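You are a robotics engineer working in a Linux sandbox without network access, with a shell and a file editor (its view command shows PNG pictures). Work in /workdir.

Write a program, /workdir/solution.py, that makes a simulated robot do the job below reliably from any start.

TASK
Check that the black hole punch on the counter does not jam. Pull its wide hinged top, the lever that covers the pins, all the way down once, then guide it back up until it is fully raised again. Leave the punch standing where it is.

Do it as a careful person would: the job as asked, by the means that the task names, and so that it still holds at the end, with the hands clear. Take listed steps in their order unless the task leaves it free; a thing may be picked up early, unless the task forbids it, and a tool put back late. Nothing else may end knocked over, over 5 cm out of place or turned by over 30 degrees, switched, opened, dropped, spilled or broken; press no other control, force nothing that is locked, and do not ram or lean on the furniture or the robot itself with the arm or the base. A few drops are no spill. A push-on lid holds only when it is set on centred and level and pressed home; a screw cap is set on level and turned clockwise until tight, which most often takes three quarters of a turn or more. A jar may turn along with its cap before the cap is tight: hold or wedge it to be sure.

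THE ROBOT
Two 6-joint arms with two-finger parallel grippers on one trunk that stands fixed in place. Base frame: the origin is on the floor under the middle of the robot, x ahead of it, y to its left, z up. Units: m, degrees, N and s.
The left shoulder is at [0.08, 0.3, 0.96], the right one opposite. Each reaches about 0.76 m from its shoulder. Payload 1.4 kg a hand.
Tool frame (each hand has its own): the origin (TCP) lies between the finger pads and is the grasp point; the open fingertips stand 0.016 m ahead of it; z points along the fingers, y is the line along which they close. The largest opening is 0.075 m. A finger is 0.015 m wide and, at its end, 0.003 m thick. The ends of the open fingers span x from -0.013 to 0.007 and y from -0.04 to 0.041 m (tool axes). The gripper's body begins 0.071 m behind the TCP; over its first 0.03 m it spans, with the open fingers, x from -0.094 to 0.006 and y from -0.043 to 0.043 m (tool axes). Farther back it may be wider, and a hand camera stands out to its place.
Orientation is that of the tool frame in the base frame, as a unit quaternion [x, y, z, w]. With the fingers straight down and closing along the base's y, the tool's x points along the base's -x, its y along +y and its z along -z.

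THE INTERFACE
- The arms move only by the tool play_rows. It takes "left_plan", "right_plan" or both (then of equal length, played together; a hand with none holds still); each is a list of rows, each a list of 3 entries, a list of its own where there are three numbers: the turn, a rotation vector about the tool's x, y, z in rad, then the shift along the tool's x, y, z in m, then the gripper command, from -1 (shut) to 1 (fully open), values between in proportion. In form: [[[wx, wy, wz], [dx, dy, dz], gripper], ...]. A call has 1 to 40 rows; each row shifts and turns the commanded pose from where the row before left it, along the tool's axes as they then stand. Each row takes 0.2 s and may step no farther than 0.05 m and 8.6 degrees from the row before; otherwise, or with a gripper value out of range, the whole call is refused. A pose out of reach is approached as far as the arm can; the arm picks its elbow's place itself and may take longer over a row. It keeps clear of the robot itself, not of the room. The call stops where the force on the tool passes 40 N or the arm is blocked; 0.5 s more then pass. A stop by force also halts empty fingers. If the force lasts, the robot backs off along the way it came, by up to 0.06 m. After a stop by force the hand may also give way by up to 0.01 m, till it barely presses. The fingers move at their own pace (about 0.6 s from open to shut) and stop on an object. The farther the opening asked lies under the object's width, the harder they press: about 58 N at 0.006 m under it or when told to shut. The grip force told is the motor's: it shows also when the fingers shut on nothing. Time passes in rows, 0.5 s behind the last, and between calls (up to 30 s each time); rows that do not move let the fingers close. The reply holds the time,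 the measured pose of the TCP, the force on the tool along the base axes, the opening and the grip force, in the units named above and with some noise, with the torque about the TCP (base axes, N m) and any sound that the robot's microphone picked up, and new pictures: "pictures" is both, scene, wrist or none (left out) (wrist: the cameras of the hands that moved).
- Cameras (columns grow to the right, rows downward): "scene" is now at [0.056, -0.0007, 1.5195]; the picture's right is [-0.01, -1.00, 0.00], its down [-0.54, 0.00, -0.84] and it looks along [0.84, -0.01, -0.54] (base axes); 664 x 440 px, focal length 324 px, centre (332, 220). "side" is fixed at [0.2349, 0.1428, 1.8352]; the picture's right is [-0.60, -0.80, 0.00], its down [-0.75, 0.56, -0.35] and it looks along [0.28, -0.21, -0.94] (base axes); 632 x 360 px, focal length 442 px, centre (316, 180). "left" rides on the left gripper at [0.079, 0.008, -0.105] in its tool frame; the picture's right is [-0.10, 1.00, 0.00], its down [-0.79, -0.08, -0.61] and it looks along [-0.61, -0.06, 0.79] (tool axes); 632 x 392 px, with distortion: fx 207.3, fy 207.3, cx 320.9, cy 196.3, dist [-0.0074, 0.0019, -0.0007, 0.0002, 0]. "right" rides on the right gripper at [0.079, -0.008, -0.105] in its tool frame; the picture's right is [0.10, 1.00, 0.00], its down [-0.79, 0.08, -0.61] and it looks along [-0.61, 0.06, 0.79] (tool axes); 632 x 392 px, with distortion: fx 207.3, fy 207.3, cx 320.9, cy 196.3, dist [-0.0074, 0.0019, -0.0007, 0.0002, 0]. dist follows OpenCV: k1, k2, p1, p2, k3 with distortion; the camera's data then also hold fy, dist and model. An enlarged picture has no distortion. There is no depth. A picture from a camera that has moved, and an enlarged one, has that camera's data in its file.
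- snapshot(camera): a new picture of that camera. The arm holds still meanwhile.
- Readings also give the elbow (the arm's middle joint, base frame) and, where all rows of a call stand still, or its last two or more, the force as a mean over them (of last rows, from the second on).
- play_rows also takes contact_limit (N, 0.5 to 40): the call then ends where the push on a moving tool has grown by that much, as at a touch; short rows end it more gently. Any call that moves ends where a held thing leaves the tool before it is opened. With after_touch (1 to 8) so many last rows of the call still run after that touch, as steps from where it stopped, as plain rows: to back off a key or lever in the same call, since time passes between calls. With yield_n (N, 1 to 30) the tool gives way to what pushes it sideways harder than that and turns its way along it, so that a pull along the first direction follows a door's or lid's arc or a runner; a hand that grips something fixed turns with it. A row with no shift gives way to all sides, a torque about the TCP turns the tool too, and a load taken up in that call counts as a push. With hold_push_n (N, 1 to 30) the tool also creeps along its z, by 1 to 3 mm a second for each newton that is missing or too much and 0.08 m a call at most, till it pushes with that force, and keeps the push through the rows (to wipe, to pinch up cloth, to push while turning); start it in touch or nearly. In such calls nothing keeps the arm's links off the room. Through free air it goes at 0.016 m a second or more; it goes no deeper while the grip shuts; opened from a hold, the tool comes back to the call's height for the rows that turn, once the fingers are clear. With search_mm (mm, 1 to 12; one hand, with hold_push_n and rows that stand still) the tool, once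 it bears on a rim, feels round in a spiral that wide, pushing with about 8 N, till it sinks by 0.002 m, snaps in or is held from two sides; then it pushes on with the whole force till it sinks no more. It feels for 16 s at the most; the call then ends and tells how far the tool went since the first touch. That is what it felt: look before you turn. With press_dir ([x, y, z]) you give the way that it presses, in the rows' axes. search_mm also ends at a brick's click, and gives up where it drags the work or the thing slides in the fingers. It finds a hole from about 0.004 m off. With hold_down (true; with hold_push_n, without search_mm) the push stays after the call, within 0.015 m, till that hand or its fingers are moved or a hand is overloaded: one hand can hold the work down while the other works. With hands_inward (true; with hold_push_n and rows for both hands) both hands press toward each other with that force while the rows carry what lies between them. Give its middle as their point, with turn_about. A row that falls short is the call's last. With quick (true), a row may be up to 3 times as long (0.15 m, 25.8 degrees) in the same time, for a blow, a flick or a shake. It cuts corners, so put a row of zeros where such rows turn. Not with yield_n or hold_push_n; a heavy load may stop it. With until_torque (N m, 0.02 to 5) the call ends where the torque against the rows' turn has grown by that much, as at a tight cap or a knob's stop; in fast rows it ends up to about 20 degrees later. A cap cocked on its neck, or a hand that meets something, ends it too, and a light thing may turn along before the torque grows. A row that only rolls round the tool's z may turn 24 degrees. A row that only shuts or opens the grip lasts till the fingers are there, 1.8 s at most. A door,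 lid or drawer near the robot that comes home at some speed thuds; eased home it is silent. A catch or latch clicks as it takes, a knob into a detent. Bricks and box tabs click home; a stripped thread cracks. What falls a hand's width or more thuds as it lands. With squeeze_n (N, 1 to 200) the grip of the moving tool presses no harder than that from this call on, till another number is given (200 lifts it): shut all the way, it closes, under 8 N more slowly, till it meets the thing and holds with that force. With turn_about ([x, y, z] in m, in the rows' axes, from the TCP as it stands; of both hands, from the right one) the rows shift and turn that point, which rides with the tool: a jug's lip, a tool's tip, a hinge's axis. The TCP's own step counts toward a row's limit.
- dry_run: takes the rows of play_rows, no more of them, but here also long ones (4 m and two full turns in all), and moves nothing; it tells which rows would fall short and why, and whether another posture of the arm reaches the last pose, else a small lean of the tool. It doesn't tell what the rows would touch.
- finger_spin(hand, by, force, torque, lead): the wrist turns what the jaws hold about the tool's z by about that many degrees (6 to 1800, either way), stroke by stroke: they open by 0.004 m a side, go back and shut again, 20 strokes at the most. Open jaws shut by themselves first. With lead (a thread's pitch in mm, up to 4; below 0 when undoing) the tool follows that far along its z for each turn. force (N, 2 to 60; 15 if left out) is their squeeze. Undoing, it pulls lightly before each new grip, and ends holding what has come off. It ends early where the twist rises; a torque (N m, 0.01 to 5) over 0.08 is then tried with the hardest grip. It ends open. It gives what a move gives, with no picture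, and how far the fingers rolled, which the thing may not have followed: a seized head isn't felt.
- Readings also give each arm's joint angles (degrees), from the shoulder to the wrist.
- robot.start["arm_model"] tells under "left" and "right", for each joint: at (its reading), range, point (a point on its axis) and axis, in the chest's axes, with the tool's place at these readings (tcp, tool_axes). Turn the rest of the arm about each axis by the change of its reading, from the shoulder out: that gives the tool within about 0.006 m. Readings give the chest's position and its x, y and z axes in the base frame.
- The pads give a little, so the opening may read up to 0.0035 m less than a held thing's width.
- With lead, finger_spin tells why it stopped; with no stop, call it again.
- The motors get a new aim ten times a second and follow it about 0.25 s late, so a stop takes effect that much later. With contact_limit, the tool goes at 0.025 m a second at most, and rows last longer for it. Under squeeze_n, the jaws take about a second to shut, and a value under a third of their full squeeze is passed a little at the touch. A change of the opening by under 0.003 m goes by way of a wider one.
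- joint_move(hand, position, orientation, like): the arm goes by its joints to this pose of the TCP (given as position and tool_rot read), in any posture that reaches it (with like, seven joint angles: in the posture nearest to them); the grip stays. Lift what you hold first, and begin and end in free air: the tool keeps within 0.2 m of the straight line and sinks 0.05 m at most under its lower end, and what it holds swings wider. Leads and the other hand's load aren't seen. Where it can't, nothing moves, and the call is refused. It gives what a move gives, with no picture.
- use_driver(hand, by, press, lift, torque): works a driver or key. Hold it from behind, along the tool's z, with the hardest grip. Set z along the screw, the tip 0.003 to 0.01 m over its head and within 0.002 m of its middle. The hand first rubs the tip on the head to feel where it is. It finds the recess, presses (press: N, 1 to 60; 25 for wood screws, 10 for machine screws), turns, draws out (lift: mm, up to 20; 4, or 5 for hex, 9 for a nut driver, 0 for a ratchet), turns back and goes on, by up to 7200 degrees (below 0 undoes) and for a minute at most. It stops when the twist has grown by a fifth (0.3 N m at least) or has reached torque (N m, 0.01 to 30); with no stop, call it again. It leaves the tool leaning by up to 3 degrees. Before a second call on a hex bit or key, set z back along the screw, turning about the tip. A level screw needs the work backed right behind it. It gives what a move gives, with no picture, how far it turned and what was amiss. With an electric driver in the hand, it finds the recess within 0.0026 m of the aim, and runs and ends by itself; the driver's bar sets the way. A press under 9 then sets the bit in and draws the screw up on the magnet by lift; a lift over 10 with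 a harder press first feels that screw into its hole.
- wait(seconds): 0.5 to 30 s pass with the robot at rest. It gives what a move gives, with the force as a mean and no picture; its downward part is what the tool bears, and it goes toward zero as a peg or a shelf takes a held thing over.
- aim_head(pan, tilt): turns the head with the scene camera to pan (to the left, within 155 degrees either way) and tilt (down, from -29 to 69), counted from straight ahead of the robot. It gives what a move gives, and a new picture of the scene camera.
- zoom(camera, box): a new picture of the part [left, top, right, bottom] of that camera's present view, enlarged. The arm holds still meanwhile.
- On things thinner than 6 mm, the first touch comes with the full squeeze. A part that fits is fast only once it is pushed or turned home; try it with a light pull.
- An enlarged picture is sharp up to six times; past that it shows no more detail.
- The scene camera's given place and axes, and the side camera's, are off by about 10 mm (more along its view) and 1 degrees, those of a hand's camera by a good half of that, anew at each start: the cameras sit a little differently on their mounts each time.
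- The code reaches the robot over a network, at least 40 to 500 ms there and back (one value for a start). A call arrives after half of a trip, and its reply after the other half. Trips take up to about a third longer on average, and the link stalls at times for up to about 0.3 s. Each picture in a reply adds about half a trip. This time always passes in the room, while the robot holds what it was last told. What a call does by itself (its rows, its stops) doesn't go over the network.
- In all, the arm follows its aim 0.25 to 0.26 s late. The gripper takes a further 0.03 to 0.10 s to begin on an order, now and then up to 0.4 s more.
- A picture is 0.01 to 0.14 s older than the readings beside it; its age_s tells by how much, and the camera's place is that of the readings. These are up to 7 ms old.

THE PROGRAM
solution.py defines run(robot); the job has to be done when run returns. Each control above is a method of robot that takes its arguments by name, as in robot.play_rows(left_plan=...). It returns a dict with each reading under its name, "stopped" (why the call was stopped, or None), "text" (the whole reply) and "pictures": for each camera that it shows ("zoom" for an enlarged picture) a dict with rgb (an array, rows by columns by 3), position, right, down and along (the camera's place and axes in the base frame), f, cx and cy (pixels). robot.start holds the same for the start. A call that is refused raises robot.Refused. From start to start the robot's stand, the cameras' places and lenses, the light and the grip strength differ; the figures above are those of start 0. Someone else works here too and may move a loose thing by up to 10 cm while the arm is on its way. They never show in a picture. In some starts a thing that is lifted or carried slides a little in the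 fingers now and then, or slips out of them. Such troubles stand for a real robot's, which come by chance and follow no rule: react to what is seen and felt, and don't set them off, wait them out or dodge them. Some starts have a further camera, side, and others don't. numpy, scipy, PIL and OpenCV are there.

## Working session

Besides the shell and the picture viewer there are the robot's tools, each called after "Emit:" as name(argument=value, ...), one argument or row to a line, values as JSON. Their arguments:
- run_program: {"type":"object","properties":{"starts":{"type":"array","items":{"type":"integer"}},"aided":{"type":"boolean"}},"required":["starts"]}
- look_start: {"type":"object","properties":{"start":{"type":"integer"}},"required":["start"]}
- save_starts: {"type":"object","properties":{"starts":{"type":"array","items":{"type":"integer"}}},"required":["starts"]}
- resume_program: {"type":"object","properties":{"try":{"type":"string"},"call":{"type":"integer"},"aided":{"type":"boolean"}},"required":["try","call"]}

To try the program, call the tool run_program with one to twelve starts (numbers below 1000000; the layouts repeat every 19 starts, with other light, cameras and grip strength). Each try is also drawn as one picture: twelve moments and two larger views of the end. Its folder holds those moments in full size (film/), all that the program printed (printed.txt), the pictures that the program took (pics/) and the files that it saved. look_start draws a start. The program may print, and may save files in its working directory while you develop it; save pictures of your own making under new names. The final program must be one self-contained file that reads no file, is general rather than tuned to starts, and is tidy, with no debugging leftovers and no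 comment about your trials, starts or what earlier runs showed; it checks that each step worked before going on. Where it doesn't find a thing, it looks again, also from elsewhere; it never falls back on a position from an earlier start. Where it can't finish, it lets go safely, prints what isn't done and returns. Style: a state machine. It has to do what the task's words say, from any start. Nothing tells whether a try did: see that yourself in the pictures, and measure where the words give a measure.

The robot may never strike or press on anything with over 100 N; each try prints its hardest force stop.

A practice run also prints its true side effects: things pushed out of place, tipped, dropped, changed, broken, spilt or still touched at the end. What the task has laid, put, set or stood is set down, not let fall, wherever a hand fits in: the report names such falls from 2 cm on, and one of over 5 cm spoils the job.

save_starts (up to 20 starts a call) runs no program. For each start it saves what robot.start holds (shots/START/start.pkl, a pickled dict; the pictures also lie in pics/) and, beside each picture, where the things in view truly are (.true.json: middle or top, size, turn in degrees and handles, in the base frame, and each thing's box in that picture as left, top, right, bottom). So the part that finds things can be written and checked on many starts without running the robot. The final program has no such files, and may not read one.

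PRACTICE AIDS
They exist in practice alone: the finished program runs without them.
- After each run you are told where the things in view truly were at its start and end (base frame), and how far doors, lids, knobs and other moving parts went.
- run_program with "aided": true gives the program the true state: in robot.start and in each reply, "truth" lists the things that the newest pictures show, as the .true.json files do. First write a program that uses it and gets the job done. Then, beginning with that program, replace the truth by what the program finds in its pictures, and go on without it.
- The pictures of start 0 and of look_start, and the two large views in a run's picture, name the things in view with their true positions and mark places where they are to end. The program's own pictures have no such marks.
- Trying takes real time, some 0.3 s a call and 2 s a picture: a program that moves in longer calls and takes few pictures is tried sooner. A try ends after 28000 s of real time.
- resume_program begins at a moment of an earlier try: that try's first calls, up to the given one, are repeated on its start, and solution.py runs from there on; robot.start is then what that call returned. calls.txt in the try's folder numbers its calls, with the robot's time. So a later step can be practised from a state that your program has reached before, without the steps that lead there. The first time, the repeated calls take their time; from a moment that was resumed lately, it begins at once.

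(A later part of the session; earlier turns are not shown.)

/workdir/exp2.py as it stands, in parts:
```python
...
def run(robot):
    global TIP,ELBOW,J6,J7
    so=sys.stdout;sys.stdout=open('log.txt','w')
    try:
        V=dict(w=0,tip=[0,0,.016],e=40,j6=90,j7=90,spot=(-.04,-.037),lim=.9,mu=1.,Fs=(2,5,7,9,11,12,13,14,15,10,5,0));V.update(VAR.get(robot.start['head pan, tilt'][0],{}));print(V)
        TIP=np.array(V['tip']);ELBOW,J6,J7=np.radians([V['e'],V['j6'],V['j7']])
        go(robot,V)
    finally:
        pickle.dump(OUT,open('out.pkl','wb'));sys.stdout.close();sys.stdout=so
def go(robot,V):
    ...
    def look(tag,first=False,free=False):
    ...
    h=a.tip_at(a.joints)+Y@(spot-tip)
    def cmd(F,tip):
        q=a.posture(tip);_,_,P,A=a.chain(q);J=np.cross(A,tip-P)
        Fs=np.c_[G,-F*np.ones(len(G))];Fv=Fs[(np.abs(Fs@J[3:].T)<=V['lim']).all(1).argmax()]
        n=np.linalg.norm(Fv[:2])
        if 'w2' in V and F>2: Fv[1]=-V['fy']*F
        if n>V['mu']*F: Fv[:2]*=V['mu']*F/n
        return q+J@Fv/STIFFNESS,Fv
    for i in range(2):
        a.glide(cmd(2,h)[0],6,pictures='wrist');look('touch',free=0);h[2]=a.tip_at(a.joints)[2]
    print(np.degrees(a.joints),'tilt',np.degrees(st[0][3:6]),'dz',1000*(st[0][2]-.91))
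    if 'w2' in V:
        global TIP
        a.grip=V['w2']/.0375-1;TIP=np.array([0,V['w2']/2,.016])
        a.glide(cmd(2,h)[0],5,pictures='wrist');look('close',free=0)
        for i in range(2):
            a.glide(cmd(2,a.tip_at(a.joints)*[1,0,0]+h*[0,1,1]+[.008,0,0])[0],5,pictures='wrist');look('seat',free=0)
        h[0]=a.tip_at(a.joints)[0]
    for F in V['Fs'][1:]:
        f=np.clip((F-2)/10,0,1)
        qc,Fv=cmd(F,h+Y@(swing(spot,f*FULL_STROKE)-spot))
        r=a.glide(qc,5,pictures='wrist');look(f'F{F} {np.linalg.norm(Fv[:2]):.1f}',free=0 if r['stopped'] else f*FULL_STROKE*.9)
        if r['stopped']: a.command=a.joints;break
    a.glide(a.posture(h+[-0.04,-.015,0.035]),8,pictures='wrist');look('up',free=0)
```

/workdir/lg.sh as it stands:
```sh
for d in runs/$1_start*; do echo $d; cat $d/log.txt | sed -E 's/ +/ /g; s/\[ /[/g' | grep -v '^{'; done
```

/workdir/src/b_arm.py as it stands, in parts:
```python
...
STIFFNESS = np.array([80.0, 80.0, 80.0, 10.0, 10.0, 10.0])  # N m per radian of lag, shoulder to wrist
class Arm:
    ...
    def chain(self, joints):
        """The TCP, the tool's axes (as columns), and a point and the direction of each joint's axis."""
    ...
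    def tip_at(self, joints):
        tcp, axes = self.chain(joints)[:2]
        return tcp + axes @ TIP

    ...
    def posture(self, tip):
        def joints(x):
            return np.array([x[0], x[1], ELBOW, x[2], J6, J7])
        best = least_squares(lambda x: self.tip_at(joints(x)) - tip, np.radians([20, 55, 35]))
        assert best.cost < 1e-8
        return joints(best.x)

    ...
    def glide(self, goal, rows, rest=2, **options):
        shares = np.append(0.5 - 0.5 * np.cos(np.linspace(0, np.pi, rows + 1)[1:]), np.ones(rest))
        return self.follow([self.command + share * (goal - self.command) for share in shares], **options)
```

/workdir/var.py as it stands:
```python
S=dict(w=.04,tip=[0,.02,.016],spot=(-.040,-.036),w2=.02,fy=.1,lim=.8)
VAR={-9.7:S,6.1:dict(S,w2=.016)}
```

Emit:
run_program(
  starts=[3,4,10],
  aided=true,
)

```text
start 3: the program ran to its end; ended at 59 s after 20 calls; force stops 0; side effects: none; picture: runs/015_start3/film.png
truly, at the start (base frame, m): hole punch lever middle [0.67, 0.02, 0.968], turned to -0.0 degrees (shut 0.0, open 16.0); kitchen scale tare button middle [0.622, -0.275, 0.929], slid to -0.0 (shut 0.0, open 0.002); marker pen middle [0.648, 0.38, 0.919], turned -20.0 degrees; button middle [0.648, -0.5, 0.912], turned 0.0 degrees; kitchen scale middle [0.708, -0.22, 0.919], turned -90.0 degrees; hole punch middle [0.67, 0.03, 0.929], turned 0.0 degrees; wire handle middle [0.77, 0.228, 0.935], turned to 0.0 degrees (shut 0.0, open 155.0); clip jaw middle [0.784, 0.246, 0.935], turned to -0.0 degrees (shut 0.0, open 38.0); binder clip middle [0.791, 0.244, 0.935], turned 80.0 degrees; top right counter drawer middle [0.774, -0.443, 0.778], slid to 0.0 (shut 0.0, open 0.475); wire handle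 middle [0.805, 0.222, 0.935], turned to 0.0 degrees (shut 0.0, open 155.0); backing card middle [0.678, 0.63, 0.91], turned -85.0 degrees; right counter cupboard door middle [0.577, 0.148, 0.51], turned to 0.0 degrees (shut 0.0, open 94.0); thread spool middle [0.668, -0.65, 0.931], turned 0.0 degrees; small bowl middle [0.818, -0.44, 0.945], turned 0.0 degrees
truly, at the end (base frame, m): hole punch lever middle [0.671, 0.02, 0.968], turned to -0.0 degrees (shut 0.0, open 16.0); hole punch middle [0.671, 0.031, 0.929], turned 0.0 degrees; kitchen scale middle [0.708, -0.22, 0.919], turned -90.0 degrees; kitchen scale tare button middle [0.622, -0.275, 0.929], slid to -0.0 (shut 0.0, open 0.002); marker pen middle [0.648, 0.38, 0.919], turned -20.0 degrees; wire handle middle [0.77, 0.228, 0.935], turned to 0.0 degrees (shut 0.0, open 155.0); wire handle middle [0.805, 0.222, 0.935], turned to 0.0 degrees (shut 0.0, open 155.0); binder clip middle [0.791, 0.244, 0.935], turned 80.0 degrees; clip jaw middle [0.784, 0.246, 0.935], turned to -0.0 degrees (shut 0.0, open 38.0); box lid middle [0.948, 0.1, 1.007], turned -85.0 degrees; gift box middle [0.948, 0.1, 0.958], turned -85.0 degrees; backing card middle [0.678, 0.63, 0.91], turned -85.0 degrees; right counter cupboard door middle [0.577, 0.148, 0.51], turned to 0.0 degrees (shut 0.0, open 94.0)
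truly, parts that move: hole punch lever turns from 0 (shut) to 16 (open) degrees: -0 at the start, -0 to 16 on the way, -0 at the end; kitchen scale tare button slides from 0 (shut) to 2 (open) mm: -0 at the start, -0 to -0 on the way, -0 at the end; wire handle turns from 0 (shut) to 155 (open) degrees: 0 at the start, 0 to 0 on the way, 0 at the end; clip jaw turns from 0 (shut) to 38 (open) degrees: -0 at the start, -0 to -0 on the way, -0 at the end; top right counter drawer slides from 0 (shut) to 475 (open) mm: 0 at the start, 0 to 0 on the way, 0 at the end; wire handle turns from 0 (shut) to 155 (open) degrees: 0 at the start, 0 to 0 on the way, 0 at the end; right counter cupboard door turns from 0 (shut) to 94 (open) degrees: 0 at the start, 0 to 0 on the way, 0 at the end

start 4: the program ran to its end; ended at 40 s after 16 calls; force stops 0; side effects: none; picture: runs/015_start4/film.png
truly, at the start (base frame, m): hole punch lever middle [0.72, 0.02, 0.968], turned to -0.0 degrees (shut 0.0, open 16.0); kitchen scale tare button middle [0.672, -0.275, 0.929], slid to -0.0 (shut 0.0, open 0.002); marker pen middle [0.698, 0.38, 0.919], turned -20.0 degrees; button middle [0.698, -0.5, 0.912], turned 0.0 degrees; kitchen scale middle [0.758, -0.22, 0.919], turned -90.0 degrees; hole punch middle [0.72, 0.03, 0.929], turned 0.0 degrees; wire handle middle [0.82, 0.228, 0.935], turned to 0.0 degrees (shut 0.0, open 155.0); clip jaw middle [0.834, 0.246, 0.935], turned to -0.0 degrees (shut 0.0, open 38.0)
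truly, at the end (base frame, m): hole punch lever middle [0.723, 0.02, 0.968], turned to -0.0 degrees (shut 0.0, open 16.0); hole punch middle [0.723, 0.03, 0.929], turned 1.0 degrees; kitchen scale middle [0.758, -0.22, 0.919], turned -90.0 degrees; kitchen scale tare button middle [0.672, -0.275, 0.929], slid to -0.0 (shut 0.0, open 0.002); wire handle middle [0.82, 0.228, 0.935], turned to 0.0 degrees (shut 0.0, open 155.0); wire handle middle [0.855, 0.222, 0.935], turned to 0.0 degrees (shut 0.0, open 155.0); binder clip middle [0.841, 0.244, 0.935], turned 80.0 degrees; clip jaw middle [0.834, 0.246, 0.935], turned to -0.0 degrees (shut 0.0, open 38.0); marker pen middle [0.698, 0.38, 0.919], turned -20.0 degrees; box lid middle [0.998, 0.1, 1.007], turned -85.0 degrees; gift box middle [0.998, 0.1, 0.958], turned -85.0 degrees; lid middle [1.048, -0.22, 0.998], turned -90.0 degrees; button tin middle [1.048, -0.22, 0.952], turned -90.0 degrees
truly, parts that move: hole punch lever turns from 0 (shut) to 16 (open) degrees: -0 at the start, -0 to 11 on the way, -0 at the end; kitchen scale tare button slides from 0 (shut) to 2 (open) mm: -0 at the start, -0 to -0 on the way, -0 at the end; wire handle turns from 0 (shut) to 155 (open) degrees: 0 at the start, 0 to 0 on the way, 0 at the end; clip jaw turns from 0 (shut) to 38 (open) degrees: -0 at the start, -0 to -0 on the way, -0 at the end; wire handle turns from 0 (shut) to 155 (open) degrees: 0 at the start, 0 to 0 on the way, 0 at the end; wire handle turns from 0 (shut) to 155 (open) degrees: 0 at the start, 0 to 0 on the way, 0 at the end

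start 10: the program ran to its end; ended at 37 s after 15 calls; force stops 0; side effects: none; picture: runs/015_start10/film.png
truly, at the start (base frame, m): hole punch lever middle [0.72, 0.02, 0.968], turned to -0.0 degrees (shut 0.0, open 16.0); kitchen scale tare button middle [0.672, -0.275, 0.929], slid to -0.0 (shut 0.0, open 0.002); marker pen middle [0.698, 0.38, 0.919], turned -20.0 degrees; button middle [0.698, -0.5, 0.912], turned 0.0 degrees; kitchen scale middle [0.758, -0.22, 0.919], turned -90.0 degrees; hole punch middle [0.72, 0.03, 0.929], turned 0.0 degrees; wire handle middle [0.82, 0.228, 0.935], turned to 0.0 degrees (shut 0.0, open 155.0); clip jaw middle [0.834, 0.246, 0.935], turned to -0.0 degrees (shut 0.0, open 38.0)
truly, at the end (base frame, m): hole punch lever middle [0.727, 0.022, 0.968], turned to -0.0 degrees (shut 0.0, open 16.0); hole punch middle [0.727, 0.032, 0.929], turned 0.0 degrees; kitchen scale middle [0.758, -0.22, 0.919], turned -90.0 degrees; kitchen scale tare button middle [0.672, -0.275, 0.929], slid to -0.0 (shut 0.0, open 0.002); wire handle middle [0.82, 0.228, 0.935], turned to 0.0 degrees (shut 0.0, open 155.0); wire handle middle [0.855, 0.222, 0.935], turned to 0.0 degrees (shut 0.0, open 155.0); binder clip middle [0.841, 0.244, 0.935], turned 80.0 degrees; clip jaw middle [0.834, 0.246, 0.935], turned to -0.0 degrees (shut 0.0, open 38.0); marker pen middle [0.698, 0.38, 0.919], turned -20.0 degrees; box lid middle [0.998, 0.1, 1.007], turned -85.0 degrees; gift box middle [0.998, 0.1, 0.958], turned -85.0 degrees; lid middle [1.048, -0.22, 0.998], turned -90.0 degrees; button tin middle [1.048, -0.22, 0.952], turned -90.0 degrees
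truly, parts that move: hole punch lever turns from 0 (shut) to 16 (open) degrees: -0 at the start, -0 to 8.1 on the way, -0 at the end; kitchen scale tare button slides from 0 (shut) to 2 (open) mm: -0 at the start, -0 to -0 on the way, -0 at the end; wire handle turns from 0 (shut) to 155 (open) degrees: 0 at the start, 0 to 0 on the way, 0 at the end; clip jaw turns from 0 (shut) to 38 (open) degrees: -0 at the start, -0 to -0 on the way, -0 at the end; wire handle turns from 0 (shut) to 155 (open) degrees: 0 at the start, 0 to 0 on the way, 0 at the end; wire handle turns from 0 (shut) to 155 (open) degrees: 0 at the start, 0 to 0 on the way, 0 at the end
```

```bash
cd /workdir && bash lg.sh 015
```

```text
runs/015_start10
touch s0.91 lev -0.0 seen -0.4 on [-2.4 2.3 4.2] h 5.0 dq [-0.1 1.4 0.8 1.7 0.4 -0.2] [0.72, 0.03] 0.04
touch s0.91 lev 0.5 seen 0.1 on [-0.7 3.4 3.9] h 4.7 dq [-0.1 1.3 -0.6 3.5 0.5 -0.4] [0.72, 0.03] 0.0403
[21.1 56.9 41.2 34.5 89.8 90. ] tilt [-0.7 3.5 -0.9] dz -17.001479331544388
close s0.94 lev -0.0 seen -0.1 on [-3.1 3. 4.3] h 5.3 dq [-0.2 1.4 0.1 2.1 0.6 -0.5] [0.72, 0.03] 0.0163
seat s0.87 lev 0.6 seen -0.5 on [-6.1 2.1 4.2] h 5.2 dq [-0.3 1.5 1.1 3.6 0.5 0.3] [0.725, 0.033] 0.0125
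seat s0.89 lev -0.0 seen -0.3 on [-2.7 2.4 4. ] h 4.8 dq [-0.5 2.2 0.1 0.1 1. 0.1] [0.726, 0.032] 0.0163
F5 1.3 s0.95 lev 4.4 seen 4.1 on [-2.3 2.2 3.5] h 4.2 dq [-0.6 2.8 0.3 6.3 2.1 -0.4] [0.726, 0.032] 0.0163
F7 3.5 s0.93 lev 8.1 seen 7.9 on [-2.1 2.8 3.2] h 4.1 dq [-1.3 3.9 0.3 6.8 3.3 -0.6] [0.726, 0.032] 0.0163
F9 5.7 s0.89 lev 0.3 seen 0.2 on [-3. 1.8 4.5] h 5.1 dq [-1.9 4.9 2.6 7.3 6.5 -0.8] [0.727, 0.032] STOP 0.0163
up s0.92 lev -0.0 seen -0.3 on [-7.5 -1.6 8.4] h 8.6 dq [-0.1 -6.3 0.3 11.9 0.6 -0.4] [0.727, 0.032] STOP 0.0157
runs/015_start3
touch s0.99 lev -0.0 seen 0.0 on [0.9 0.2 7.4] h 7.4 dq [-0. 1. 1.6 1.4 0.4 -0.2] [0.67, 0.03] 0.0
touch s0.99 lev -0.0 seen -0.0 on [0.6 0.6 7.5] h 7.6 dq [-0. -0.1 2.6 0.5 0.6 -0.2] [0.67, 0.03] 0.0
[22.6 52.9 38. 48.1 89.8 89.9] tilt [-1.4 2. 1.7] dz -6.467743587956432
F5 0.0 s0.99 lev 5.4 seen 5.3 on [0.7 1.3 6.6] h 6.9 dq [0. 2.5 0.5 5.7 0.9 -0.6] [0.67, 0.03] 0.0
F7 1.3 s0.98 lev 8.0 seen 7.9 on [1.2 1.3 6.2] h 6.4 dq [-0. 3.4 0.9 6. 1.4 -0.7] [0.67, 0.03] 0.0
F9 2.9 s0.95 lev 10.0 seen 10.2 on [1.3 1.3 5.9] h 6.2 dq [-0.2 3.5 3. 4.8 1.9 -0.8] [0.67, 0.03] 0.0
F11 4.4 s0.96 lev 13.4 seen 14.3 on [2.1 0.5 4.9] h 4.8 dq [-0.2 5.2 1.4 6.3 2.5 -0.9] [0.67, 0.03] 0.0
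F12 5.1 s0.95 lev 14.2 seen 15.1 on [1.8 0.5 5.1] h 5.1 dq [-0.1 5.5 2. 6. 2.5 -0.9] [0.67, 0.03] 0.0
F13 5.9 s0.95 lev 14.3 seen 15.2 on [2. 0.7 5.2] h 5.2 dq [-0.3 5.6 3.1 5.4 3.5 -1.1] [0.67, 0.031] THUD 0.0
F14 6.7 s0.96 lev 15.3 seen 16.0 on [1.9 0.8 5.5] h 5.6 dq [-0.2 5.9 3.2 5.5 3.7 -1. ] [0.671, 0.031] 0.0
F15 7.6 s0.96 lev 16.0 seen 16.7 on [2.1 0.8 5.5] h 5.5 dq [-0.3 6.3 3.4 5.6 4.1 -1. ] [0.671, 0.031] 0.0
F10 3.6 s0.93 lev 11.5 seen 12.6 on [2.4 -0.1 5.3] h 5.1 dq [-0.1 3.3 4.4 4.2 2.7 -1. ] [0.671, 0.031] 0.0
F5 0.0 s0.99 lev 3.7 seen 3.7 on [1.2 1.1 6.8] h 6.9 dq [0.1 1.4 2.9 4.3 1.6 -0.7] [0.671, 0.031] 0.0
F0 0.0 s0.99 lev -0.0 seen -0.0 on [-0.3 -0.9 7.5] h 7.3 dq [0.1 -0.1 0.2 0.1 0.7 -0.1] [0.671, 0.031] 0.0
up s0.99 lev -0.0 seen -0.3 on [-37.2 -17. 30.7] h 30.6 dq [0.2 -1.1 0. 0.5 0.3 0. ] [0.671, 0.031] 0.0
runs/015_start4
touch s0.95 lev 0.0 seen -0.3 on [-1.3 0.7 4.5] h 4.7 dq [-0. 1.8 -0.3 2.8 0.2 -0.3] [0.72, 0.03] 0.0403
touch s0.97 lev -0.0 seen -0.3 on [-2.1 0.4 4.5] h 4.8 dq [-0. 1. 0.9 1.5 0.3 -0.4] [0.72, 0.03] 0.04
[21.7 55.4 39.7 37.7 90. 90. ] tilt [-1.3 -0.3 1.3] dz 3.270601493943648
close s1.00 lev -0.0 seen -0.2 on [-3.7 0.2 5. ] h 5.4 dq [-0. 1.1 0.8 1.3 0.5 -0.4] [0.72, 0.03] 0.0202
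seat s1.00 lev -0.0 seen -0.1 on [-0.7 1.5 4.5] h 5.0 dq [-0.1 1.4 0.7 0.9 0.5 -0.2] [0.72, 0.03] 0.0202
seat s0.99 lev -0.0 seen -0.2 on [1.1 2.4 4. ] h 4.5 dq [-0.2 1.5 0.6 0.5 0.5 -0.3] [0.72, 0.03] 0.0202
F5 1.3 s0.94 lev 5.8 seen 5.7 on [2.2 2.6 3. ] h 3.5 dq [-0.4 2.5 0.4 6. 1.8 -0.6] [0.72, 0.03] 0.0204
F7 3.7 s0.99 lev 7.8 seen 8.0 on [2.4 2.8 3.1] h 3.6 dq [-1. 3.1 1.7 5.7 3.5 -0.5] [0.72, 0.03] 0.0204
F9 5.8 s0.98 lev 11.0 seen 11.3 on [4.1 2.5 2.6] h 2.9 dq [-1.5 4.1 1.7 6.6 4.7 -0.8] [0.72, 0.03] 0.021
F11 7.9 s0.98 lev 0.6 seen 0.5 on [2.8 0.6 4.4] h 4.3 dq [-2. 5.9 3. 8.2 7.8 -0.9] [0.722, 0.03] STOP 0.0202
up s0.97 lev -0.0 seen -0.2 on [1.1 -2.5 6.4] h 5.7 dq [0.4 -6.9 0.1 13. 0.4 -0.4] [0.723, 0.03] STOP 0.0202
```

```bash
cd /workdir && python3 - <<'EOF'
s=open('exp2.py').read()
s=s.replace("""    for F in V['Fs'][1:]:
""","""    if 'fric' in V:
        for d in (0,6,12,18,24,12,0,-6):
            F=5+d*.06
            q=a.posture(h+[.00092*d,.00038*d-.003,-.008]);_,_,P,A=a.chain(q);J=np.cross(A,a.tip_at(q)-P)
            r=a.glide(q+J@[0,0,-F]/STIFFNESS,5,pictures='wrist');look(f'd{d}',free=.08)
            if r['stopped']: a.command=a.joints;break
        V['Fs']=[]
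    for F in V['Fs'][1:]:
""")
open('exp2.py','w').write(s)
import pickle
for n in (0,2,3,5,6): print(n,pickle.load(open(f'/workdir/shots/{n}/start.pkl','rb'))['head pan, tilt'])
EOF
python3 - <<'EOF'
import pickle
p=lambda n:pickle.load(open(f'/workdir/shots/{n}/start.pkl','rb'))['head pan, tilt'][0]
open('/workdir/var.py','w').write(f"VAR={{{p(1)}:dict(fric=1),{p(3)}:dict(fric=1),{p(6)}:dict(fric=1,e=60)}}\n")
EOF
cat src/a_vision.py src/b_arm.py exp2.py var.py > solution.py
```

```text
0 [-0.3, 32.6]
2 [7.9, 52.4]
3 [-5.7, 49.6]
5 [-11.6, 50.6]
6 [24.8, 51.2]
```

Emit:
run_program(
  starts=[1,3,6],
  aided=true,
)

```text
start 1: the program ran to its end; ended at 45 s after 17 calls; force stops 0; side effects: none; picture: runs/016_start1/film.png
truly, at the start (base frame, m): hole punch lever middle [0.72, 0.02, 0.968], turned to -0.0 degrees (shut 0.0, open 16.0); kitchen scale tare button middle [0.672, -0.275, 0.929], slid to -0.0 (shut 0.0, open 0.002); marker pen middle [0.698, 0.38, 0.919], turned -20.0 degrees; button middle [0.698, -0.5, 0.912], turned 0.0 degrees; kitchen scale middle [0.758, -0.22, 0.919], turned -90.0 degrees; hole punch middle [0.72, 0.03, 0.929], turned 0.0 degrees; wire handle middle [0.82, 0.228, 0.935], turned to 0.0 degrees (shut 0.0, open 155.0); clip jaw middle [0.834, 0.246, 0.935], turned to -0.0 degrees (shut 0.0, open 38.0)
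truly, at the end (base frame, m): hole punch lever middle [0.72, 0.021, 0.968], turned to -0.0 degrees (shut 0.0, open 16.0); hole punch middle [0.72, 0.031, 0.929], turned 0.0 degrees; kitchen scale middle [0.758, -0.22, 0.919], turned -90.0 degrees; kitchen scale tare button middle [0.672, -0.275, 0.929], slid to -0.0 (shut 0.0, open 0.002); marker pen middle [0.698, 0.38, 0.919], turned -20.0 degrees; wire handle middle [0.82, 0.228, 0.935], turned to 0.0 degrees (shut 0.0, open 155.0); wire handle middle [0.855, 0.222, 0.935], turned to 0.0 degrees (shut 0.0, open 155.0); binder clip middle [0.841, 0.244, 0.935], turned 80.0 degrees; clip jaw middle [0.834, 0.246, 0.935], turned to -0.0 degrees (shut 0.0, open 38.0); box lid middle [0.998, 0.1, 1.007], turned -85.0 degrees; gift box middle [0.998, 0.1, 0.958], turned -85.0 degrees
truly, parts that move: hole punch lever turns from 0 (shut) to 16 (open) degrees: -0 at the start, -0 to 5.8 on the way, -0 at the end; kitchen scale tare button slides from 0 (shut) to 2 (open) mm: -0 at the start, -0 to -0 on the way, -0 at the end; wire handle turns from 0 (shut) to 155 (open) degrees: 0 at the start, 0 to 0 on the way, 0 at the end; clip jaw turns from 0 (shut) to 38 (open) degrees: -0 at the start, -0 to -0 on the way, -0 at the end; wire handle turns from 0 (shut) to 155 (open) degrees: 0 at the start, 0 to 0 on the way, 0 at the end; wire handle turns from 0 (shut) to 155 (open) degrees: 0 at the start, 0 to 0 on the way, 0 at the end

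start 3: the program ran to its end; ended at 51 s after 17 calls; force stops 0; side effects: none; picture: runs/016_start3/film.png
truly, at the start (base frame, m): hole punch lever middle [0.67, 0.02, 0.968], turned to -0.0 degrees (shut 0.0, open 16.0); kitchen scale tare button middle [0.622, -0.275, 0.929], slid to -0.0 (shut 0.0, open 0.002); marker pen middle [0.648, 0.38, 0.919], turned -20.0 degrees; button middle [0.648, -0.5, 0.912], turned 0.0 degrees; kitchen scale middle [0.708, -0.22, 0.919], turned -90.0 degrees; hole punch middle [0.67, 0.03, 0.929], turned 0.0 degrees; wire handle middle [0.77, 0.228, 0.935], turned to 0.0 degrees (shut 0.0, open 155.0); clip jaw middle [0.784, 0.246, 0.935], turned to -0.0 degrees (shut 0.0, open 38.0); binder clip middle [0.791, 0.244, 0.935], turned 80.0 degrees; top right counter drawer middle [0.774, -0.443, 0.778], slid to 0.0 (shut 0.0, open 0.475); wire handle middle [0.805, 0.222, 0.935], turned to 0.0 degrees (shut 0.0, open 155.0); backing card middle [0.678, 0.63, 0.91], turned -85.0 degrees; right counter cupboard door middle [0.577, 0.148, 0.51], turned to 0.0 degrees (shut 0.0, open 94.0); thread spool middle [0.668, -0.65, 0.931], turned 0.0 degrees; small bowl middle [0.818, -0.44, 0.945], turned 0.0 degrees
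truly, at the end (base frame, m): hole punch lever middle [0.671, 0.022, 0.968], turned to -0.0 degrees (shut 0.0, open 16.0); hole punch middle [0.671, 0.032, 0.929], turned 1.0 degrees; kitchen scale middle [0.708, -0.22, 0.919], turned -90.0 degrees; marker pen middle [0.648, 0.38, 0.919], turned -20.0 degrees; kitchen scale tare button middle [0.622, -0.275, 0.929], slid to -0.0 (shut 0.0, open 0.002); wire handle middle [0.77, 0.228, 0.935], turned to 0.0 degrees (shut 0.0, open 155.0); wire handle middle [0.805, 0.222, 0.935], turned to 0.0 degrees (shut 0.0, open 155.0); binder clip middle [0.791, 0.244, 0.935], turned 80.0 degrees; clip jaw middle [0.784, 0.246, 0.935], turned to -0.0 degrees (shut 0.0, open 38.0); box lid middle [0.948, 0.1, 1.007], turned -85.0 degrees; gift box middle [0.948, 0.1, 0.958], turned -85.0 degrees; backing card middle [0.678, 0.63, 0.91], turned -85.0 degrees; right counter cupboard door middle [0.577, 0.148, 0.51], turned to 0.0 degrees (shut 0.0, open 94.0)
truly, parts that move: hole punch lever turns from 0 (shut) to 16 (open) degrees: -0 at the start, -0 to 7.3 on the way, -0 at the end; kitchen scale tare button slides from 0 (shut) to 2 (open) mm: -0 at the start, -0 to -0 on the way, -0 at the end; wire handle turns from 0 (shut) to 155 (open) degrees: 0 at the start, 0 to 0 on the way, 0 at the end; clip jaw turns from 0 (shut) to 38 (open) degrees: -0 at the start, -0 to -0 on the way, -0 at the end; top right counter drawer slides from 0 (shut) to 475 (open) mm: 0 at the start, 0 to 0 on the way, 0 at the end; wire handle turns from 0 (shut) to 155 (open) degrees: 0 at the start, 0 to 0 on the way, 0 at the end; right counter cupboard door turns from 0 (shut) to 94 (open) degrees: 0 at the start, 0 to 0 on the way, 0 at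 the end

start 6: the program ran to its end; ended at 41 s after 17 calls; force stops 0; side effects: none; picture: runs/016_start6/film.png
truly, at the start (base frame, m): hole punch lever middle [0.67, 0.02, 0.968], turned to -0.0 degrees (shut 0.0, open 16.0); kitchen scale tare button middle [0.622, -0.275, 0.929], slid to -0.0 (shut 0.0, open 0.002); marker pen middle [0.648, 0.38, 0.919], turned -20.0 degrees; kitchen scale middle [0.708, -0.22, 0.919], turned -90.0 degrees; button middle [0.648, -0.5, 0.912], turned 0.0 degrees; hole punch middle [0.67, 0.03, 0.929], turned 0.0 degrees; wire handle middle [0.77, 0.228, 0.935], turned to 0.0 degrees (shut 0.0, open 155.0); clip jaw middle [0.784, 0.246, 0.935], turned to -0.0 degrees (shut 0.0, open 38.0); binder clip middle [0.791, 0.244, 0.935], turned 80.0 degrees; wire handle middle [0.805, 0.222, 0.935], turned to 0.0 degrees (shut 0.0, open 155.0); top right counter drawer middle [0.774, -0.443, 0.778], slid to 0.0 (shut 0.0, open 0.475); backing card middle [0.678, 0.63, 0.91], turned -85.0 degrees; right counter cupboard door middle [0.577, 0.148, 0.51], turned to 0.0 degrees (shut 0.0, open 94.0); thread spool middle [0.668, -0.65, 0.931], turned 0.0 degrees; small bowl middle [0.818, -0.44, 0.945], turned 0.0 degrees
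truly, at the end (base frame, m): hole punch lever middle [0.67, 0.021, 0.968], turned to -0.0 degrees (shut 0.0, open 16.0); hole punch middle [0.67, 0.031, 0.929], turned 0.0 degrees; kitchen scale middle [0.708, -0.22, 0.919], turned -90.0 degrees; marker pen middle [0.648, 0.38, 0.919], turned -20.0 degrees; kitchen scale tare button middle [0.622, -0.275, 0.929], slid to -0.0 (shut 0.0, open 0.002); wire handle middle [0.77, 0.228, 0.935], turned to 0.0 degrees (shut 0.0, open 155.0); wire handle middle [0.805, 0.222, 0.935], turned to 0.0 degrees (shut 0.0, open 155.0); binder clip middle [0.791, 0.244, 0.935], turned 80.0 degrees; clip jaw middle [0.784, 0.246, 0.935], turned to -0.0 degrees (shut 0.0, open 38.0); box lid middle [0.948, 0.1, 1.007], turned -85.0 degrees; gift box middle [0.948, 0.1, 0.958], turned -85.0 degrees; backing card middle [0.678, 0.63, 0.91], turned -85.0 degrees; right counter cupboard door middle [0.577, 0.148, 0.51], turned to 0.0 degrees (shut 0.0, open 94.0)
truly, parts that move: hole punch lever turns from 0 (shut) to 16 (open) degrees: -0 at the start, -0 to 5.6 on the way, -0 at the end; kitchen scale tare button slides from 0 (shut) to 2 (open) mm: -0 at the start, -0 to -0 on the way, -0 at the end; wire handle turns from 0 (shut) to 155 (open) degrees: 0 at the start, 0 to 0 on the way, 0 at the end; clip jaw turns from 0 (shut) to 38 (open) degrees: -0 at the start, -0 to -0 on the way, -0 at the end; wire handle turns from 0 (shut) to 155 (open) degrees: 0 at the start, 0 to 0 on the way, 0 at the end; top right counter drawer slides from 0 (shut) to 475 (open) mm: 0 at the start, 0 to 0 on the way, 0 at the end; right counter cupboard door turns from 0 (shut) to 94 (open) degrees: 0 at the start, 0 to 0 on the way, 0 at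 the end
```

```bash
cd /workdir && bash lg.sh 016
```

```text
runs/016_start1
touch s0.96 lev -0.0 seen 0.2 on [-0.8 -0.6 7.4] h 7.3 dq [0. 2. -0.4 3. 0.4 -0.4] [0.72, 0.03] 0.0
touch s0.96 lev -0.0 seen 0.2 on [-1.3 -0.7 7.4] h 7.4 dq [0.1 1. 1. 1.9 0.4 -0.3] [0.72, 0.03] 0.0
[21.9 54.2 39.7 32.8 89.9 89.9] tilt [-0.1 -4.8 0.3] dz 19.812727778613983
d0 s0.96 lev 5.8 seen 6.5 on [-1.2 2.6 5.5] h 6.2 dq [0. 2.8 0. 7.1 1.1 -0.9] [0.72, 0.03] 0.0
d6 s0.94 lev 4.8 seen 5.7 on [-0. 3.3 5.1] h 5.9 dq [0. 2.6 2.6 4.2 1.2 -1. ] [0.72, 0.03] 0.0
d12 s0.90 lev 5.1 seen 5.3 on [3.7 8.2 4.5] h 6.2 dq [-0.2 3.1 1.6 5.5 1.2 -1.1] [0.72, 0.03] 0.0
d18 s0.98 lev 4.9 seen 4.7 on [7.3 11. 4.3] h 6.5 dq [-0.2 3.2 2.5 4.8 1.4 -1.2] [0.72, 0.03] 0.0
d24 s0.97 lev 4.8 seen 4.7 on [12.5 14.7 3.2] h 6.1 dq [-0.3 3.6 2.1 5.7 1.7 -1.1] [0.72, 0.031] 0.0
d12 s0.99 lev 5.7 seen 5.5 on [9.5 13.9 3.5] h 6.3 dq [-0.2 2.4 1.4 8.3 1.6 -1.1] [0.72, 0.031] 0.0
d0 s0.98 lev 4.8 seen 4.7 on [-1.7 8.4 4.9] h 7.1 dq [-0.3 2.2 0.8 7.5 1.6 -1.1] [0.72, 0.031] 0.0
d-6 s0.99 lev 4.3 seen 4.2 on [-9.2 5.4 5.6] h 7.7 dq [-0.3 2.4 0.3 6.7 1.6 -1. ] [0.72, 0.031] 0.0
up s0.97 lev -0.0 seen -0.3 on [-40.9 -12. 34.8] h 36.7 dq [-0.1 -0.9 0. 0.4 0.2 0.1] [0.72, 0.031] 0.0
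runs/016_start3
touch s1.00 lev 0.1 seen 0.0 on [-1.1 -0.8 7.4] h 7.3 dq [-0. 1.5 0.8 1.4 0.4 -0.1] [0.67, 0.03] 0.0
touch s0.99 lev -0.0 seen -0.0 on [-0.9 -0.7 7.3] h 7.2 dq [-0. 0.4 1.9 0.6 0.4 -0.1] [0.67, 0.03] 0.0
[22.5 52.4 38.7 48. 90. 89.8] tilt [-1.5 2. 1.6] dz -6.374246908323555
d0 s0.99 lev 5.3 seen 5.3 on [-0.8 -0.5 7.1] h 7.0 dq [0. 2.7 0.9 4.6 1. -0.5] [0.67, 0.03] 0.0
d6 s0.97 lev 6.1 seen 6.2 on [-0.6 -0.6 6.6] h 6.5 dq [0. 2.7 1.9 2.7 1. -0.6] [0.67, 0.03] 0.0
d12 s0.98 lev 6.3 seen 6.3 on [0.6 -0.4 6.6] h 6.5 dq [0. 3. 2.6 1.5 1.1 -0.5] [0.67, 0.031] 0.0
d18 s0.97 lev 7.3 seen 7.2 on [3.6 0.8 6.2] h 6.1 dq [0.1 3. 3.5 0.8 1.1 -0.5] [0.671, 0.031] 0.0
d24 s0.97 lev 6.1 seen 6.0 on [18.6 7.1 5. ] h 5.6 dq [-0. 2.8 2.6 5.2 1.1 -0.6] [0.671, 0.032] 0.0
d12 s0.98 lev 6.4 seen 6.3 on [15. 7. 4.9] h 5.6 dq [-0.2 2.1 1.5 7.3 1.1 -0.7] [0.671, 0.032] 0.0
d0 s0.99 lev 5.6 seen 5.5 on [0.4 4.6 5.9] h 7.0 dq [-0.2 2.1 1.2 5.8 1.7 -0.7] [0.671, 0.032] 0.0
d-6 s0.99 lev 5.4 seen 5.3 on [-3. 4.2 5.9] h 7.2 dq [-0.2 1.6 1.1 6.3 1.8 -0.6] [0.671, 0.032] 0.0
up s0.99 lev -0.0 seen -0.3 on [-39.6 -15.1 34.2] h 35.0 dq [-0.1 -1. 0.4 0. 0.3 0. ] [0.671, 0.032] 0.0
runs/016_start6
touch s0.99 lev 0.0 seen 0.2 on [-0.5 -0.9 6.1] h 5.9 dq [0.1 1.6 0.4 2. 0.3 -0.3] [0.67, 0.03] 0.0
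touch s1.00 lev -0.0 seen 0.2 on [-0.8 -1. 6.1] h 5.9 dq [0. 1.1 0.5 1.7 0.3 -0.3] [0.67, 0.03] 0.0
[23.2 43.3 60.1 28.1 90. 89.9] tilt [-1. -0.2 -0.3] dz -2.9552511034826034
d0 s0.98 lev 4.7 seen 4.8 on [-2.5 1.2 4.9] h 5.4 dq [-0. 2.8 0.9 5.4 0.7 -0.7] [0.67, 0.03] 0.0
d6 s0.99 lev 5.4 seen 5.5 on [1.2 3.3 4.5] h 5.2 dq [-0. 2.7 1.7 4.5 0.9 -0.8] [0.67, 0.03] 0.0
d12 s0.98 lev 5.1 seen 5.3 on [4.5 6.6 3.8] h 5.1 dq [-0. 3. 1.8 4.7 1.3 -0.9] [0.67, 0.03] 0.0
d18 s0.98 lev 5.4 seen 5.6 on [8.5 9.3 3.1] h 4.8 dq [-0.1 3.4 1.7 5.2 1.2 -1. ] [0.67, 0.03] 0.0
d24 s0.99 lev 5.5 seen 5.7 on [12.8 11.9 2.2] h 4.3 dq [-0.2 3.5 2. 5.1 1.4 -1. ] [0.67, 0.031] 0.0
d12 s0.99 lev 5.6 seen 5.8 on [12.2 11.7 2.5] h 4.5 dq [-0.2 2. 1.7 8. 1.2 -1. ] [0.67, 0.031] 0.0
d0 s0.99 lev 5.1 seen 5.3 on [4.3 7.9 3.6] h 5.2 dq [-0.2 1.4 1.6 7.8 1.2 -1. ] [0.67, 0.031] 0.0
d-6 s1.00 lev 4.6 seen 4.7 on [-2.7 5.5 4.1] h 5.7 dq [-0.2 1.5 1.3 7.1 1.3 -0.9] [0.67, 0.031] 0.0
up s0.99 lev -0.0 seen -0.4 on [-40.6 -13. 31.2] h 32.7 dq [0.1 -0.7 -0.2 0.1 0.2 0. ] [0.67, 0.031] 0.0
```

```bash
cd /workdir && cat > var.py <<'EOF'
S=dict(w=.04,tip=[0,.02,.016],spot=(-.042,-.037),fric=1)
VAR={-9.7:dict(S,j7=70),6.1:dict(S,j7=52),19.5:dict(fric=1,j7=70)}
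EOF
sed -i 's/for d in (0,6,12,18,24,12,0,-6)/for d in (0,6,12,18,24,10)/' exp2.py
cat src/a_vision.py src/b_arm.py exp2.py var.py > solution.py
```

```text
(no output)
```

Emit:
run_program(
  starts=[1,4,10],
  aided=true,
)

```text
start 1: the program ran to its end; ended at 41 s after 15 calls; force stops 0; side effects: none; picture: runs/017_start1/film.png
truly, at the start (base frame, m): hole punch lever middle [0.72, 0.02, 0.968], turned to -0.0 degrees (shut 0.0, open 16.0); kitchen scale tare button middle [0.672, -0.275, 0.929], slid to -0.0 (shut 0.0, open 0.002); marker pen middle [0.698, 0.38, 0.919], turned -20.0 degrees; button middle [0.698, -0.5, 0.912], turned 0.0 degrees; kitchen scale middle [0.758, -0.22, 0.919], turned -90.0 degrees; hole punch middle [0.72, 0.03, 0.929], turned 0.0 degrees; wire handle middle [0.82, 0.228, 0.935], turned to 0.0 degrees (shut 0.0, open 155.0); clip jaw middle [0.834, 0.246, 0.935], turned to -0.0 degrees (shut 0.0, open 38.0)
truly, at the end (base frame, m): hole punch lever middle [0.721, 0.021, 0.968], turned to -0.0 degrees (shut 0.0, open 16.0); hole punch middle [0.72, 0.032, 0.929], turned 1.0 degrees; kitchen scale middle [0.758, -0.22, 0.919], turned -90.0 degrees; kitchen scale tare button middle [0.672, -0.275, 0.929], slid to -0.0 (shut 0.0, open 0.002); marker pen middle [0.698, 0.38, 0.919], turned -20.0 degrees; wire handle middle [0.82, 0.228, 0.935], turned to 0.0 degrees (shut 0.0, open 155.0); wire handle middle [0.855, 0.222, 0.935], turned to 0.0 degrees (shut 0.0, open 155.0); binder clip middle [0.841, 0.244, 0.935], turned 80.0 degrees; clip jaw middle [0.834, 0.246, 0.935], turned to -0.0 degrees (shut 0.0, open 38.0); box lid middle [0.998, 0.1, 1.007], turned -85.0 degrees;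 gift box middle [0.998, 0.1, 0.958], turned -85.0 degrees
truly, parts that move: hole punch lever turns from 0 (shut) to 16 (open) degrees: -0 at the start, -0 to 4.3 on the way, -0 at the end; kitchen scale tare button slides from 0 (shut) to 2 (open) mm: -0 at the start, -0 to -0 on the way, -0 at the end; wire handle turns from 0 (shut) to 155 (open) degrees: 0 at the start, 0 to 0 on the way, 0 at the end; clip jaw turns from 0 (shut) to 38 (open) degrees: -0 at the start, -0 to -0 on the way, -0 at the end; wire handle turns from 0 (shut) to 155 (open) degrees: 0 at the start, 0 to 0 on the way, 0 at the end; wire handle turns from 0 (shut) to 155 (open) degrees: 0 at the start, 0 to 0 on the way, 0 at the end

start 4: the program ran to its end; ended at 38 s after 15 calls; force stops 0; side effects: none; picture: runs/017_start4/film.png
truly, at the start (base frame, m): hole punch lever middle [0.72, 0.02, 0.968], turned to -0.0 degrees (shut 0.0, open 16.0); kitchen scale tare button middle [0.672, -0.275, 0.929], slid to -0.0 (shut 0.0, open 0.002); marker pen middle [0.698, 0.38, 0.919], turned -20.0 degrees; button middle [0.698, -0.5, 0.912], turned 0.0 degrees; kitchen scale middle [0.758, -0.22, 0.919], turned -90.0 degrees; hole punch middle [0.72, 0.03, 0.929], turned 0.0 degrees; wire handle middle [0.82, 0.228, 0.935], turned to 0.0 degrees (shut 0.0, open 155.0); clip jaw middle [0.834, 0.246, 0.935], turned to -0.0 degrees (shut 0.0, open 38.0)
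truly, at the end (base frame, m): hole punch lever middle [0.721, 0.022, 0.968], turned to -0.0 degrees (shut 0.0, open 16.0); hole punch middle [0.721, 0.032, 0.929], turned 1.0 degrees; kitchen scale middle [0.758, -0.22, 0.919], turned -90.0 degrees; kitchen scale tare button middle [0.672, -0.275, 0.929], slid to -0.0 (shut 0.0, open 0.002); marker pen middle [0.698, 0.38, 0.919], turned -20.0 degrees; wire handle middle [0.82, 0.228, 0.935], turned to 0.0 degrees (shut 0.0, open 155.0); wire handle middle [0.855, 0.222, 0.935], turned to 0.0 degrees (shut 0.0, open 155.0); binder clip middle [0.841, 0.244, 0.935], turned 80.0 degrees; clip jaw middle [0.834, 0.246, 0.935], turned to -0.0 degrees (shut 0.0, open 38.0); box lid middle [0.998, 0.1, 1.007], turned -85.0 degrees; gift box middle [0.998, 0.1, 0.958], turned -85.0 degrees
truly, parts that move: hole punch lever turns from 0 (shut) to 16 (open) degrees: -0 at the start, -0 to 4.5 on the way, -0 at the end; kitchen scale tare button slides from 0 (shut) to 2 (open) mm: -0 at the start, -0 to -0 on the way, -0 at the end; wire handle turns from 0 (shut) to 155 (open) degrees: 0 at the start, 0 to 0 on the way, 0 at the end; clip jaw turns from 0 (shut) to 38 (open) degrees: -0 at the start, -0 to -0 on the way, -0 at the end; wire handle turns from 0 (shut) to 155 (open) degrees: 0 at the start, 0 to 0 on the way, 0 at the end; wire handle turns from 0 (shut) to 155 (open) degrees: 0 at the start, 0 to 0 on the way, 0 at the end

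start 10: the program ran to its end; ended at 37 s after 15 calls; force stops 0; side effects: none; picture: runs/017_start10/film.png
truly, at the start (base frame, m): hole punch lever middle [0.72, 0.02, 0.968], turned to -0.0 degrees (shut 0.0, open 16.0); kitchen scale tare button middle [0.672, -0.275, 0.929], slid to -0.0 (shut 0.0, open 0.002); marker pen middle [0.698, 0.38, 0.919], turned -20.0 degrees; button middle [0.698, -0.5, 0.912], turned 0.0 degrees; kitchen scale middle [0.758, -0.22, 0.919], turned -90.0 degrees; hole punch middle [0.72, 0.03, 0.929], turned 0.0 degrees; wire handle middle [0.82, 0.228, 0.935], turned to 0.0 degrees (shut 0.0, open 155.0); clip jaw middle [0.834, 0.246, 0.935], turned to -0.0 degrees (shut 0.0, open 38.0)
truly, at the end (base frame, m): hole punch lever middle [0.721, 0.022, 0.968], turned to -0.0 degrees (shut 0.0, open 16.0); hole punch middle [0.721, 0.032, 0.929], turned 1.0 degrees; kitchen scale middle [0.758, -0.22, 0.919], turned -90.0 degrees; kitchen scale tare button middle [0.672, -0.275, 0.929], slid to -0.0 (shut 0.0, open 0.002); marker pen middle [0.698, 0.38, 0.919], turned -20.0 degrees; wire handle middle [0.82, 0.228, 0.935], turned to 0.0 degrees (shut 0.0, open 155.0); wire handle middle [0.855, 0.222, 0.935], turned to 0.0 degrees (shut 0.0, open 155.0); binder clip middle [0.841, 0.244, 0.935], turned 80.0 degrees; clip jaw middle [0.834, 0.246, 0.935], turned to -0.0 degrees (shut 0.0, open 38.0); box lid middle [0.998, 0.1, 1.007], turned -85.0 degrees; gift box middle [0.998, 0.1, 0.958], turned -85.0 degrees
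truly, parts that move: hole punch lever turns from 0 (shut) to 16 (open) degrees: -0 at the start, -0 to 4.6 on the way, -0 at the end; kitchen scale tare button slides from 0 (shut) to 2 (open) mm: -0 at the start, -0 to -0 on the way, -0 at the end; wire handle turns from 0 (shut) to 155 (open) degrees: 0 at the start, 0 to 0 on the way, 0 at the end; clip jaw turns from 0 (shut) to 38 (open) degrees: -0 at the start, -0 to -0 on the way, -0 at the end; wire handle turns from 0 (shut) to 155 (open) degrees: 0 at the start, 0 to 0 on the way, 0 at the end; wire handle turns from 0 (shut) to 155 (open) degrees: 0 at the start, 0 to 0 on the way, 0 at the end
```

```bash
cd /workdir && bash lg.sh 017
```

```text
runs/017_start1
touch s0.94 lev 0.7 seen 0.4 on [-0.6 3.1 4. ] h 4.8 dq [0.1 1.3 0.1 3.4 0.7 -0.3] [0.72, 0.03] 0.0
touch s0.96 lev -0.0 seen -0.2 on [-2.6 1.5 4.4] h 5.0 dq [0.1 1. 0.9 1.9 0.7 -0.3] [0.72, 0.03] 0.0
[22.2 54.3 39.8 29.5 89.6 69.9] tilt [0.1 -5.1 0.6] dz 20.55504901267813
d0 s0.94 lev 2.7 seen 2.4 on [-3.6 3.6 4. ] h 5.2 dq [-0.1 2.9 0.9 6.1 1. -1.2] [0.72, 0.03] 0.0
d6 s0.95 lev 3.3 seen 3.0 on [-2.3 5.2 3.9] h 5.4 dq [-0.1 2.2 3.7 3.4 1.3 -1.2] [0.72, 0.03] 0.0
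d12 s0.96 lev 3.5 seen 3.2 on [2.7 9. 2.7] h 4.7 dq [-0.2 2.5 3.5 4.4 1.3 -1.3] [0.72, 0.031] 0.0
d18 s0.95 lev 3.8 seen 3.4 on [6.1 11.4 2.1] h 4.5 dq [-0.2 2.9 3.5 4.2 1.6 -1.3] [0.721, 0.031] 0.0
d24 s0.95 lev 4.3 seen 3.9 on [11.4 16. 0.6] h 3.8 dq [-0.3 3.1 3.3 5.3 2. -1.3] [0.721, 0.032] 0.0
d10 s0.96 lev 3.7 seen 3.3 on [10. 15.2 1.2] h 4.3 dq [-0.3 1.6 2.4 9. 2. -1.1] [0.721, 0.032] 0.0
up s0.94 lev -0.0 seen -0.3 on [-42.4 -9.6 27. ] h 29.8 dq [-0.1 -1.8 1.1 -0.4 0.1 -0.2] [0.72, 0.032] 0.0
runs/017_start10
touch s0.94 lev -0.0 seen 1.0 on [4.4 0. 4.8] h 4.4 dq [0. 1.2 0.3 3.3 0.3 -0.3] [0.72, 0.03] 0.04
touch s0.92 lev -0.0 seen 1.3 on [4. -0.2 4.7] h 4.4 dq [0. 0.9 0.6 2.6 0.2 -0.3] [0.72, 0.03] 0.04
[20.7 57.2 40. 28.7 90.1 51.9] tilt [-2. 3.1 -1.5] dz -14.058838898878601
d0 s0.92 lev 3.7 seen 5.0 on [4.1 0. 5. ] h 4.7 dq [-0.1 3. 0.8 6.6 0.5 -1. ] [0.72, 0.03] 0.0403
d6 s0.91 lev 3.8 seen 5.2 on [4.2 0.2 5. ] h 4.8 dq [-0.1 3.5 1.3 4.7 0.5 -1.1] [0.72, 0.03] 0.0403
d12 s0.92 lev 4.6 seen 5.8 on [7.5 2.7 4.6] h 4.6 dq [-0.2 3.3 2.4 4.2 0.9 -1.2] [0.72, 0.031] 0.0403
d18 s0.92 lev 4.5 seen 5.3 on [11.3 5.4 2.9] h 3.4 dq [-0.1 3.9 1.3 5.7 1.5 -1.2] [0.721, 0.031] 0.0403
d24 s0.88 lev 4.6 seen 4.3 on [14.3 7.4 1.5] h 2.3 dq [-0. 4.1 1.5 5.9 1.6 -1.3] [0.721, 0.032] 0.0403
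d10 s0.86 lev 4.3 seen 4.2 on [14.1 7.4 1.9] h 2.7 dq [-0.1 2.3 1. 9.6 1.6 -1.4] [0.721, 0.032] 0.0406
up s0.70 lev -0.0 seen -0.3 on [-39.1 -16.6 27.1] h 27.6 dq [-0.1 -0.5 -0.9 0.5 0. -0.1] [0.721, 0.032] 0.04
runs/017_start4
touch s0.86 lev -0.0 seen -0.6 on [-2.1 1.1 2.9] h 3.3 dq [0.1 1.5 0.1 2.3 0.4 -0.5] [0.72, 0.03] 0.04
touch s0.88 lev -0.0 seen -0.5 on [-2.7 0.5 2.9] h 3.3 dq [-0. 1.2 0.3 1.8 0.3 -0.5] [0.72, 0.03] 0.04
[21.5 55.2 40.3 34.2 90. 70.1] tilt [-1.3 -0.4 1.1] dz 3.674441700213693
d0 s0.88 lev 3.5 seen 3.0 on [-2.7 2.3 2.6] h 3.4 dq [-0.2 3. 1.1 5.6 0.7 -1.1] [0.72, 0.03] 0.0403
d6 s0.87 lev 2.8 seen 2.2 on [0.9 5.8 1. ] h 2.4 dq [-0.1 2.9 1.7 5.7 1.5 -1.2] [0.72, 0.031] 0.0403
d12 s0.89 lev 4.5 seen 3.9 on [2.6 7.6 1.2] h 2.9 dq [-0. 3.4 1.7 5. 1.7 -1.3] [0.72, 0.031] 0.0403
d18 s0.88 lev 4.0 seen 3.4 on [4.9 8.8 0.4] h 2.2 dq [-0. 3.6 2.5 4.1 2.1 -1.4] [0.721, 0.031] 0.0403
d24 s0.88 lev 4.4 seen 4.0 on [9.1 11.8 -0.3] h 2.0 dq [-0.1 3.9 2.2 4.9 2.3 -1.4] [0.721, 0.032] 0.0403
d10 s0.87 lev 4.0 seen 3.6 on [9.3 11.8 -0.6] h 1.6 dq [-0.1 2.3 1.1 9.2 2.2 -1.6] [0.721, 0.032] 0.0406
up s0.95 lev -0.0 seen -0.1 on [-42.2 -11.2 30.6] h 33.1 dq [-0.1 -1. 0.6 -0.1 0.4 -0.1] [0.721, 0.032] 0.04
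```

```bash
cd /workdir && python3 - <<'EOF'
s=open('exp2.py').read()
s=s.replace("if 'w2' in V and F>2","if 'fy' in V and F>2")
s=s.replace("""        for i in range(2):
            a.glide(cmd(2,a.tip_at(a.joints)*[1,0,0]+h*[0,1,1]+[.008,0,0])[0],5,pictures='wrist');look('seat',free=0)
        h[0]=a.tip_at(a.joints)[0]
""","""        h[0]+=.003
""")
s=s.replace("""    a.glide(a.posture(h+[-0.04,-.015,0.035])""","""    if 'w2' in V: a.grip=.2;a.glide(a.command,2)
    a.glide(a.posture(h+[-0.04,-.015,0.035])""")
s=s.replace("for i in range(2):\n        a.glide(cmd(2,h)[0],6,pictures='wrist');look('touch',free=0)","for i in range(2):\n        a.glide(cmd(2,h)[0],6,pictures='wrist');look('touch' if i else 'near',free=0)")
s=s.replace("Fs=(2,5,7,9,11,12,13,14,15,10,5,0)","Fs=(2,5,7,9,11,13,14,15,8,0)")
open('exp2.py','w').write(s)
EOF
cat > var.py <<'EOF'
S=dict(w=.04,tip=[0,.02,.016],spot=(-.040,-.040),w2=.02,lim=.8)
VAR={-9.7:S,19.5:dict(spot=(-.042,-.045),lim=.8),5.2:dict(w=.04,tip=[0,.02,.016],spot=(-.042,-.045),lim=.8)}
EOF
cat src/a_vision.py src/b_arm.py exp2.py var.py > solution.py
```

```text
(no output)
```

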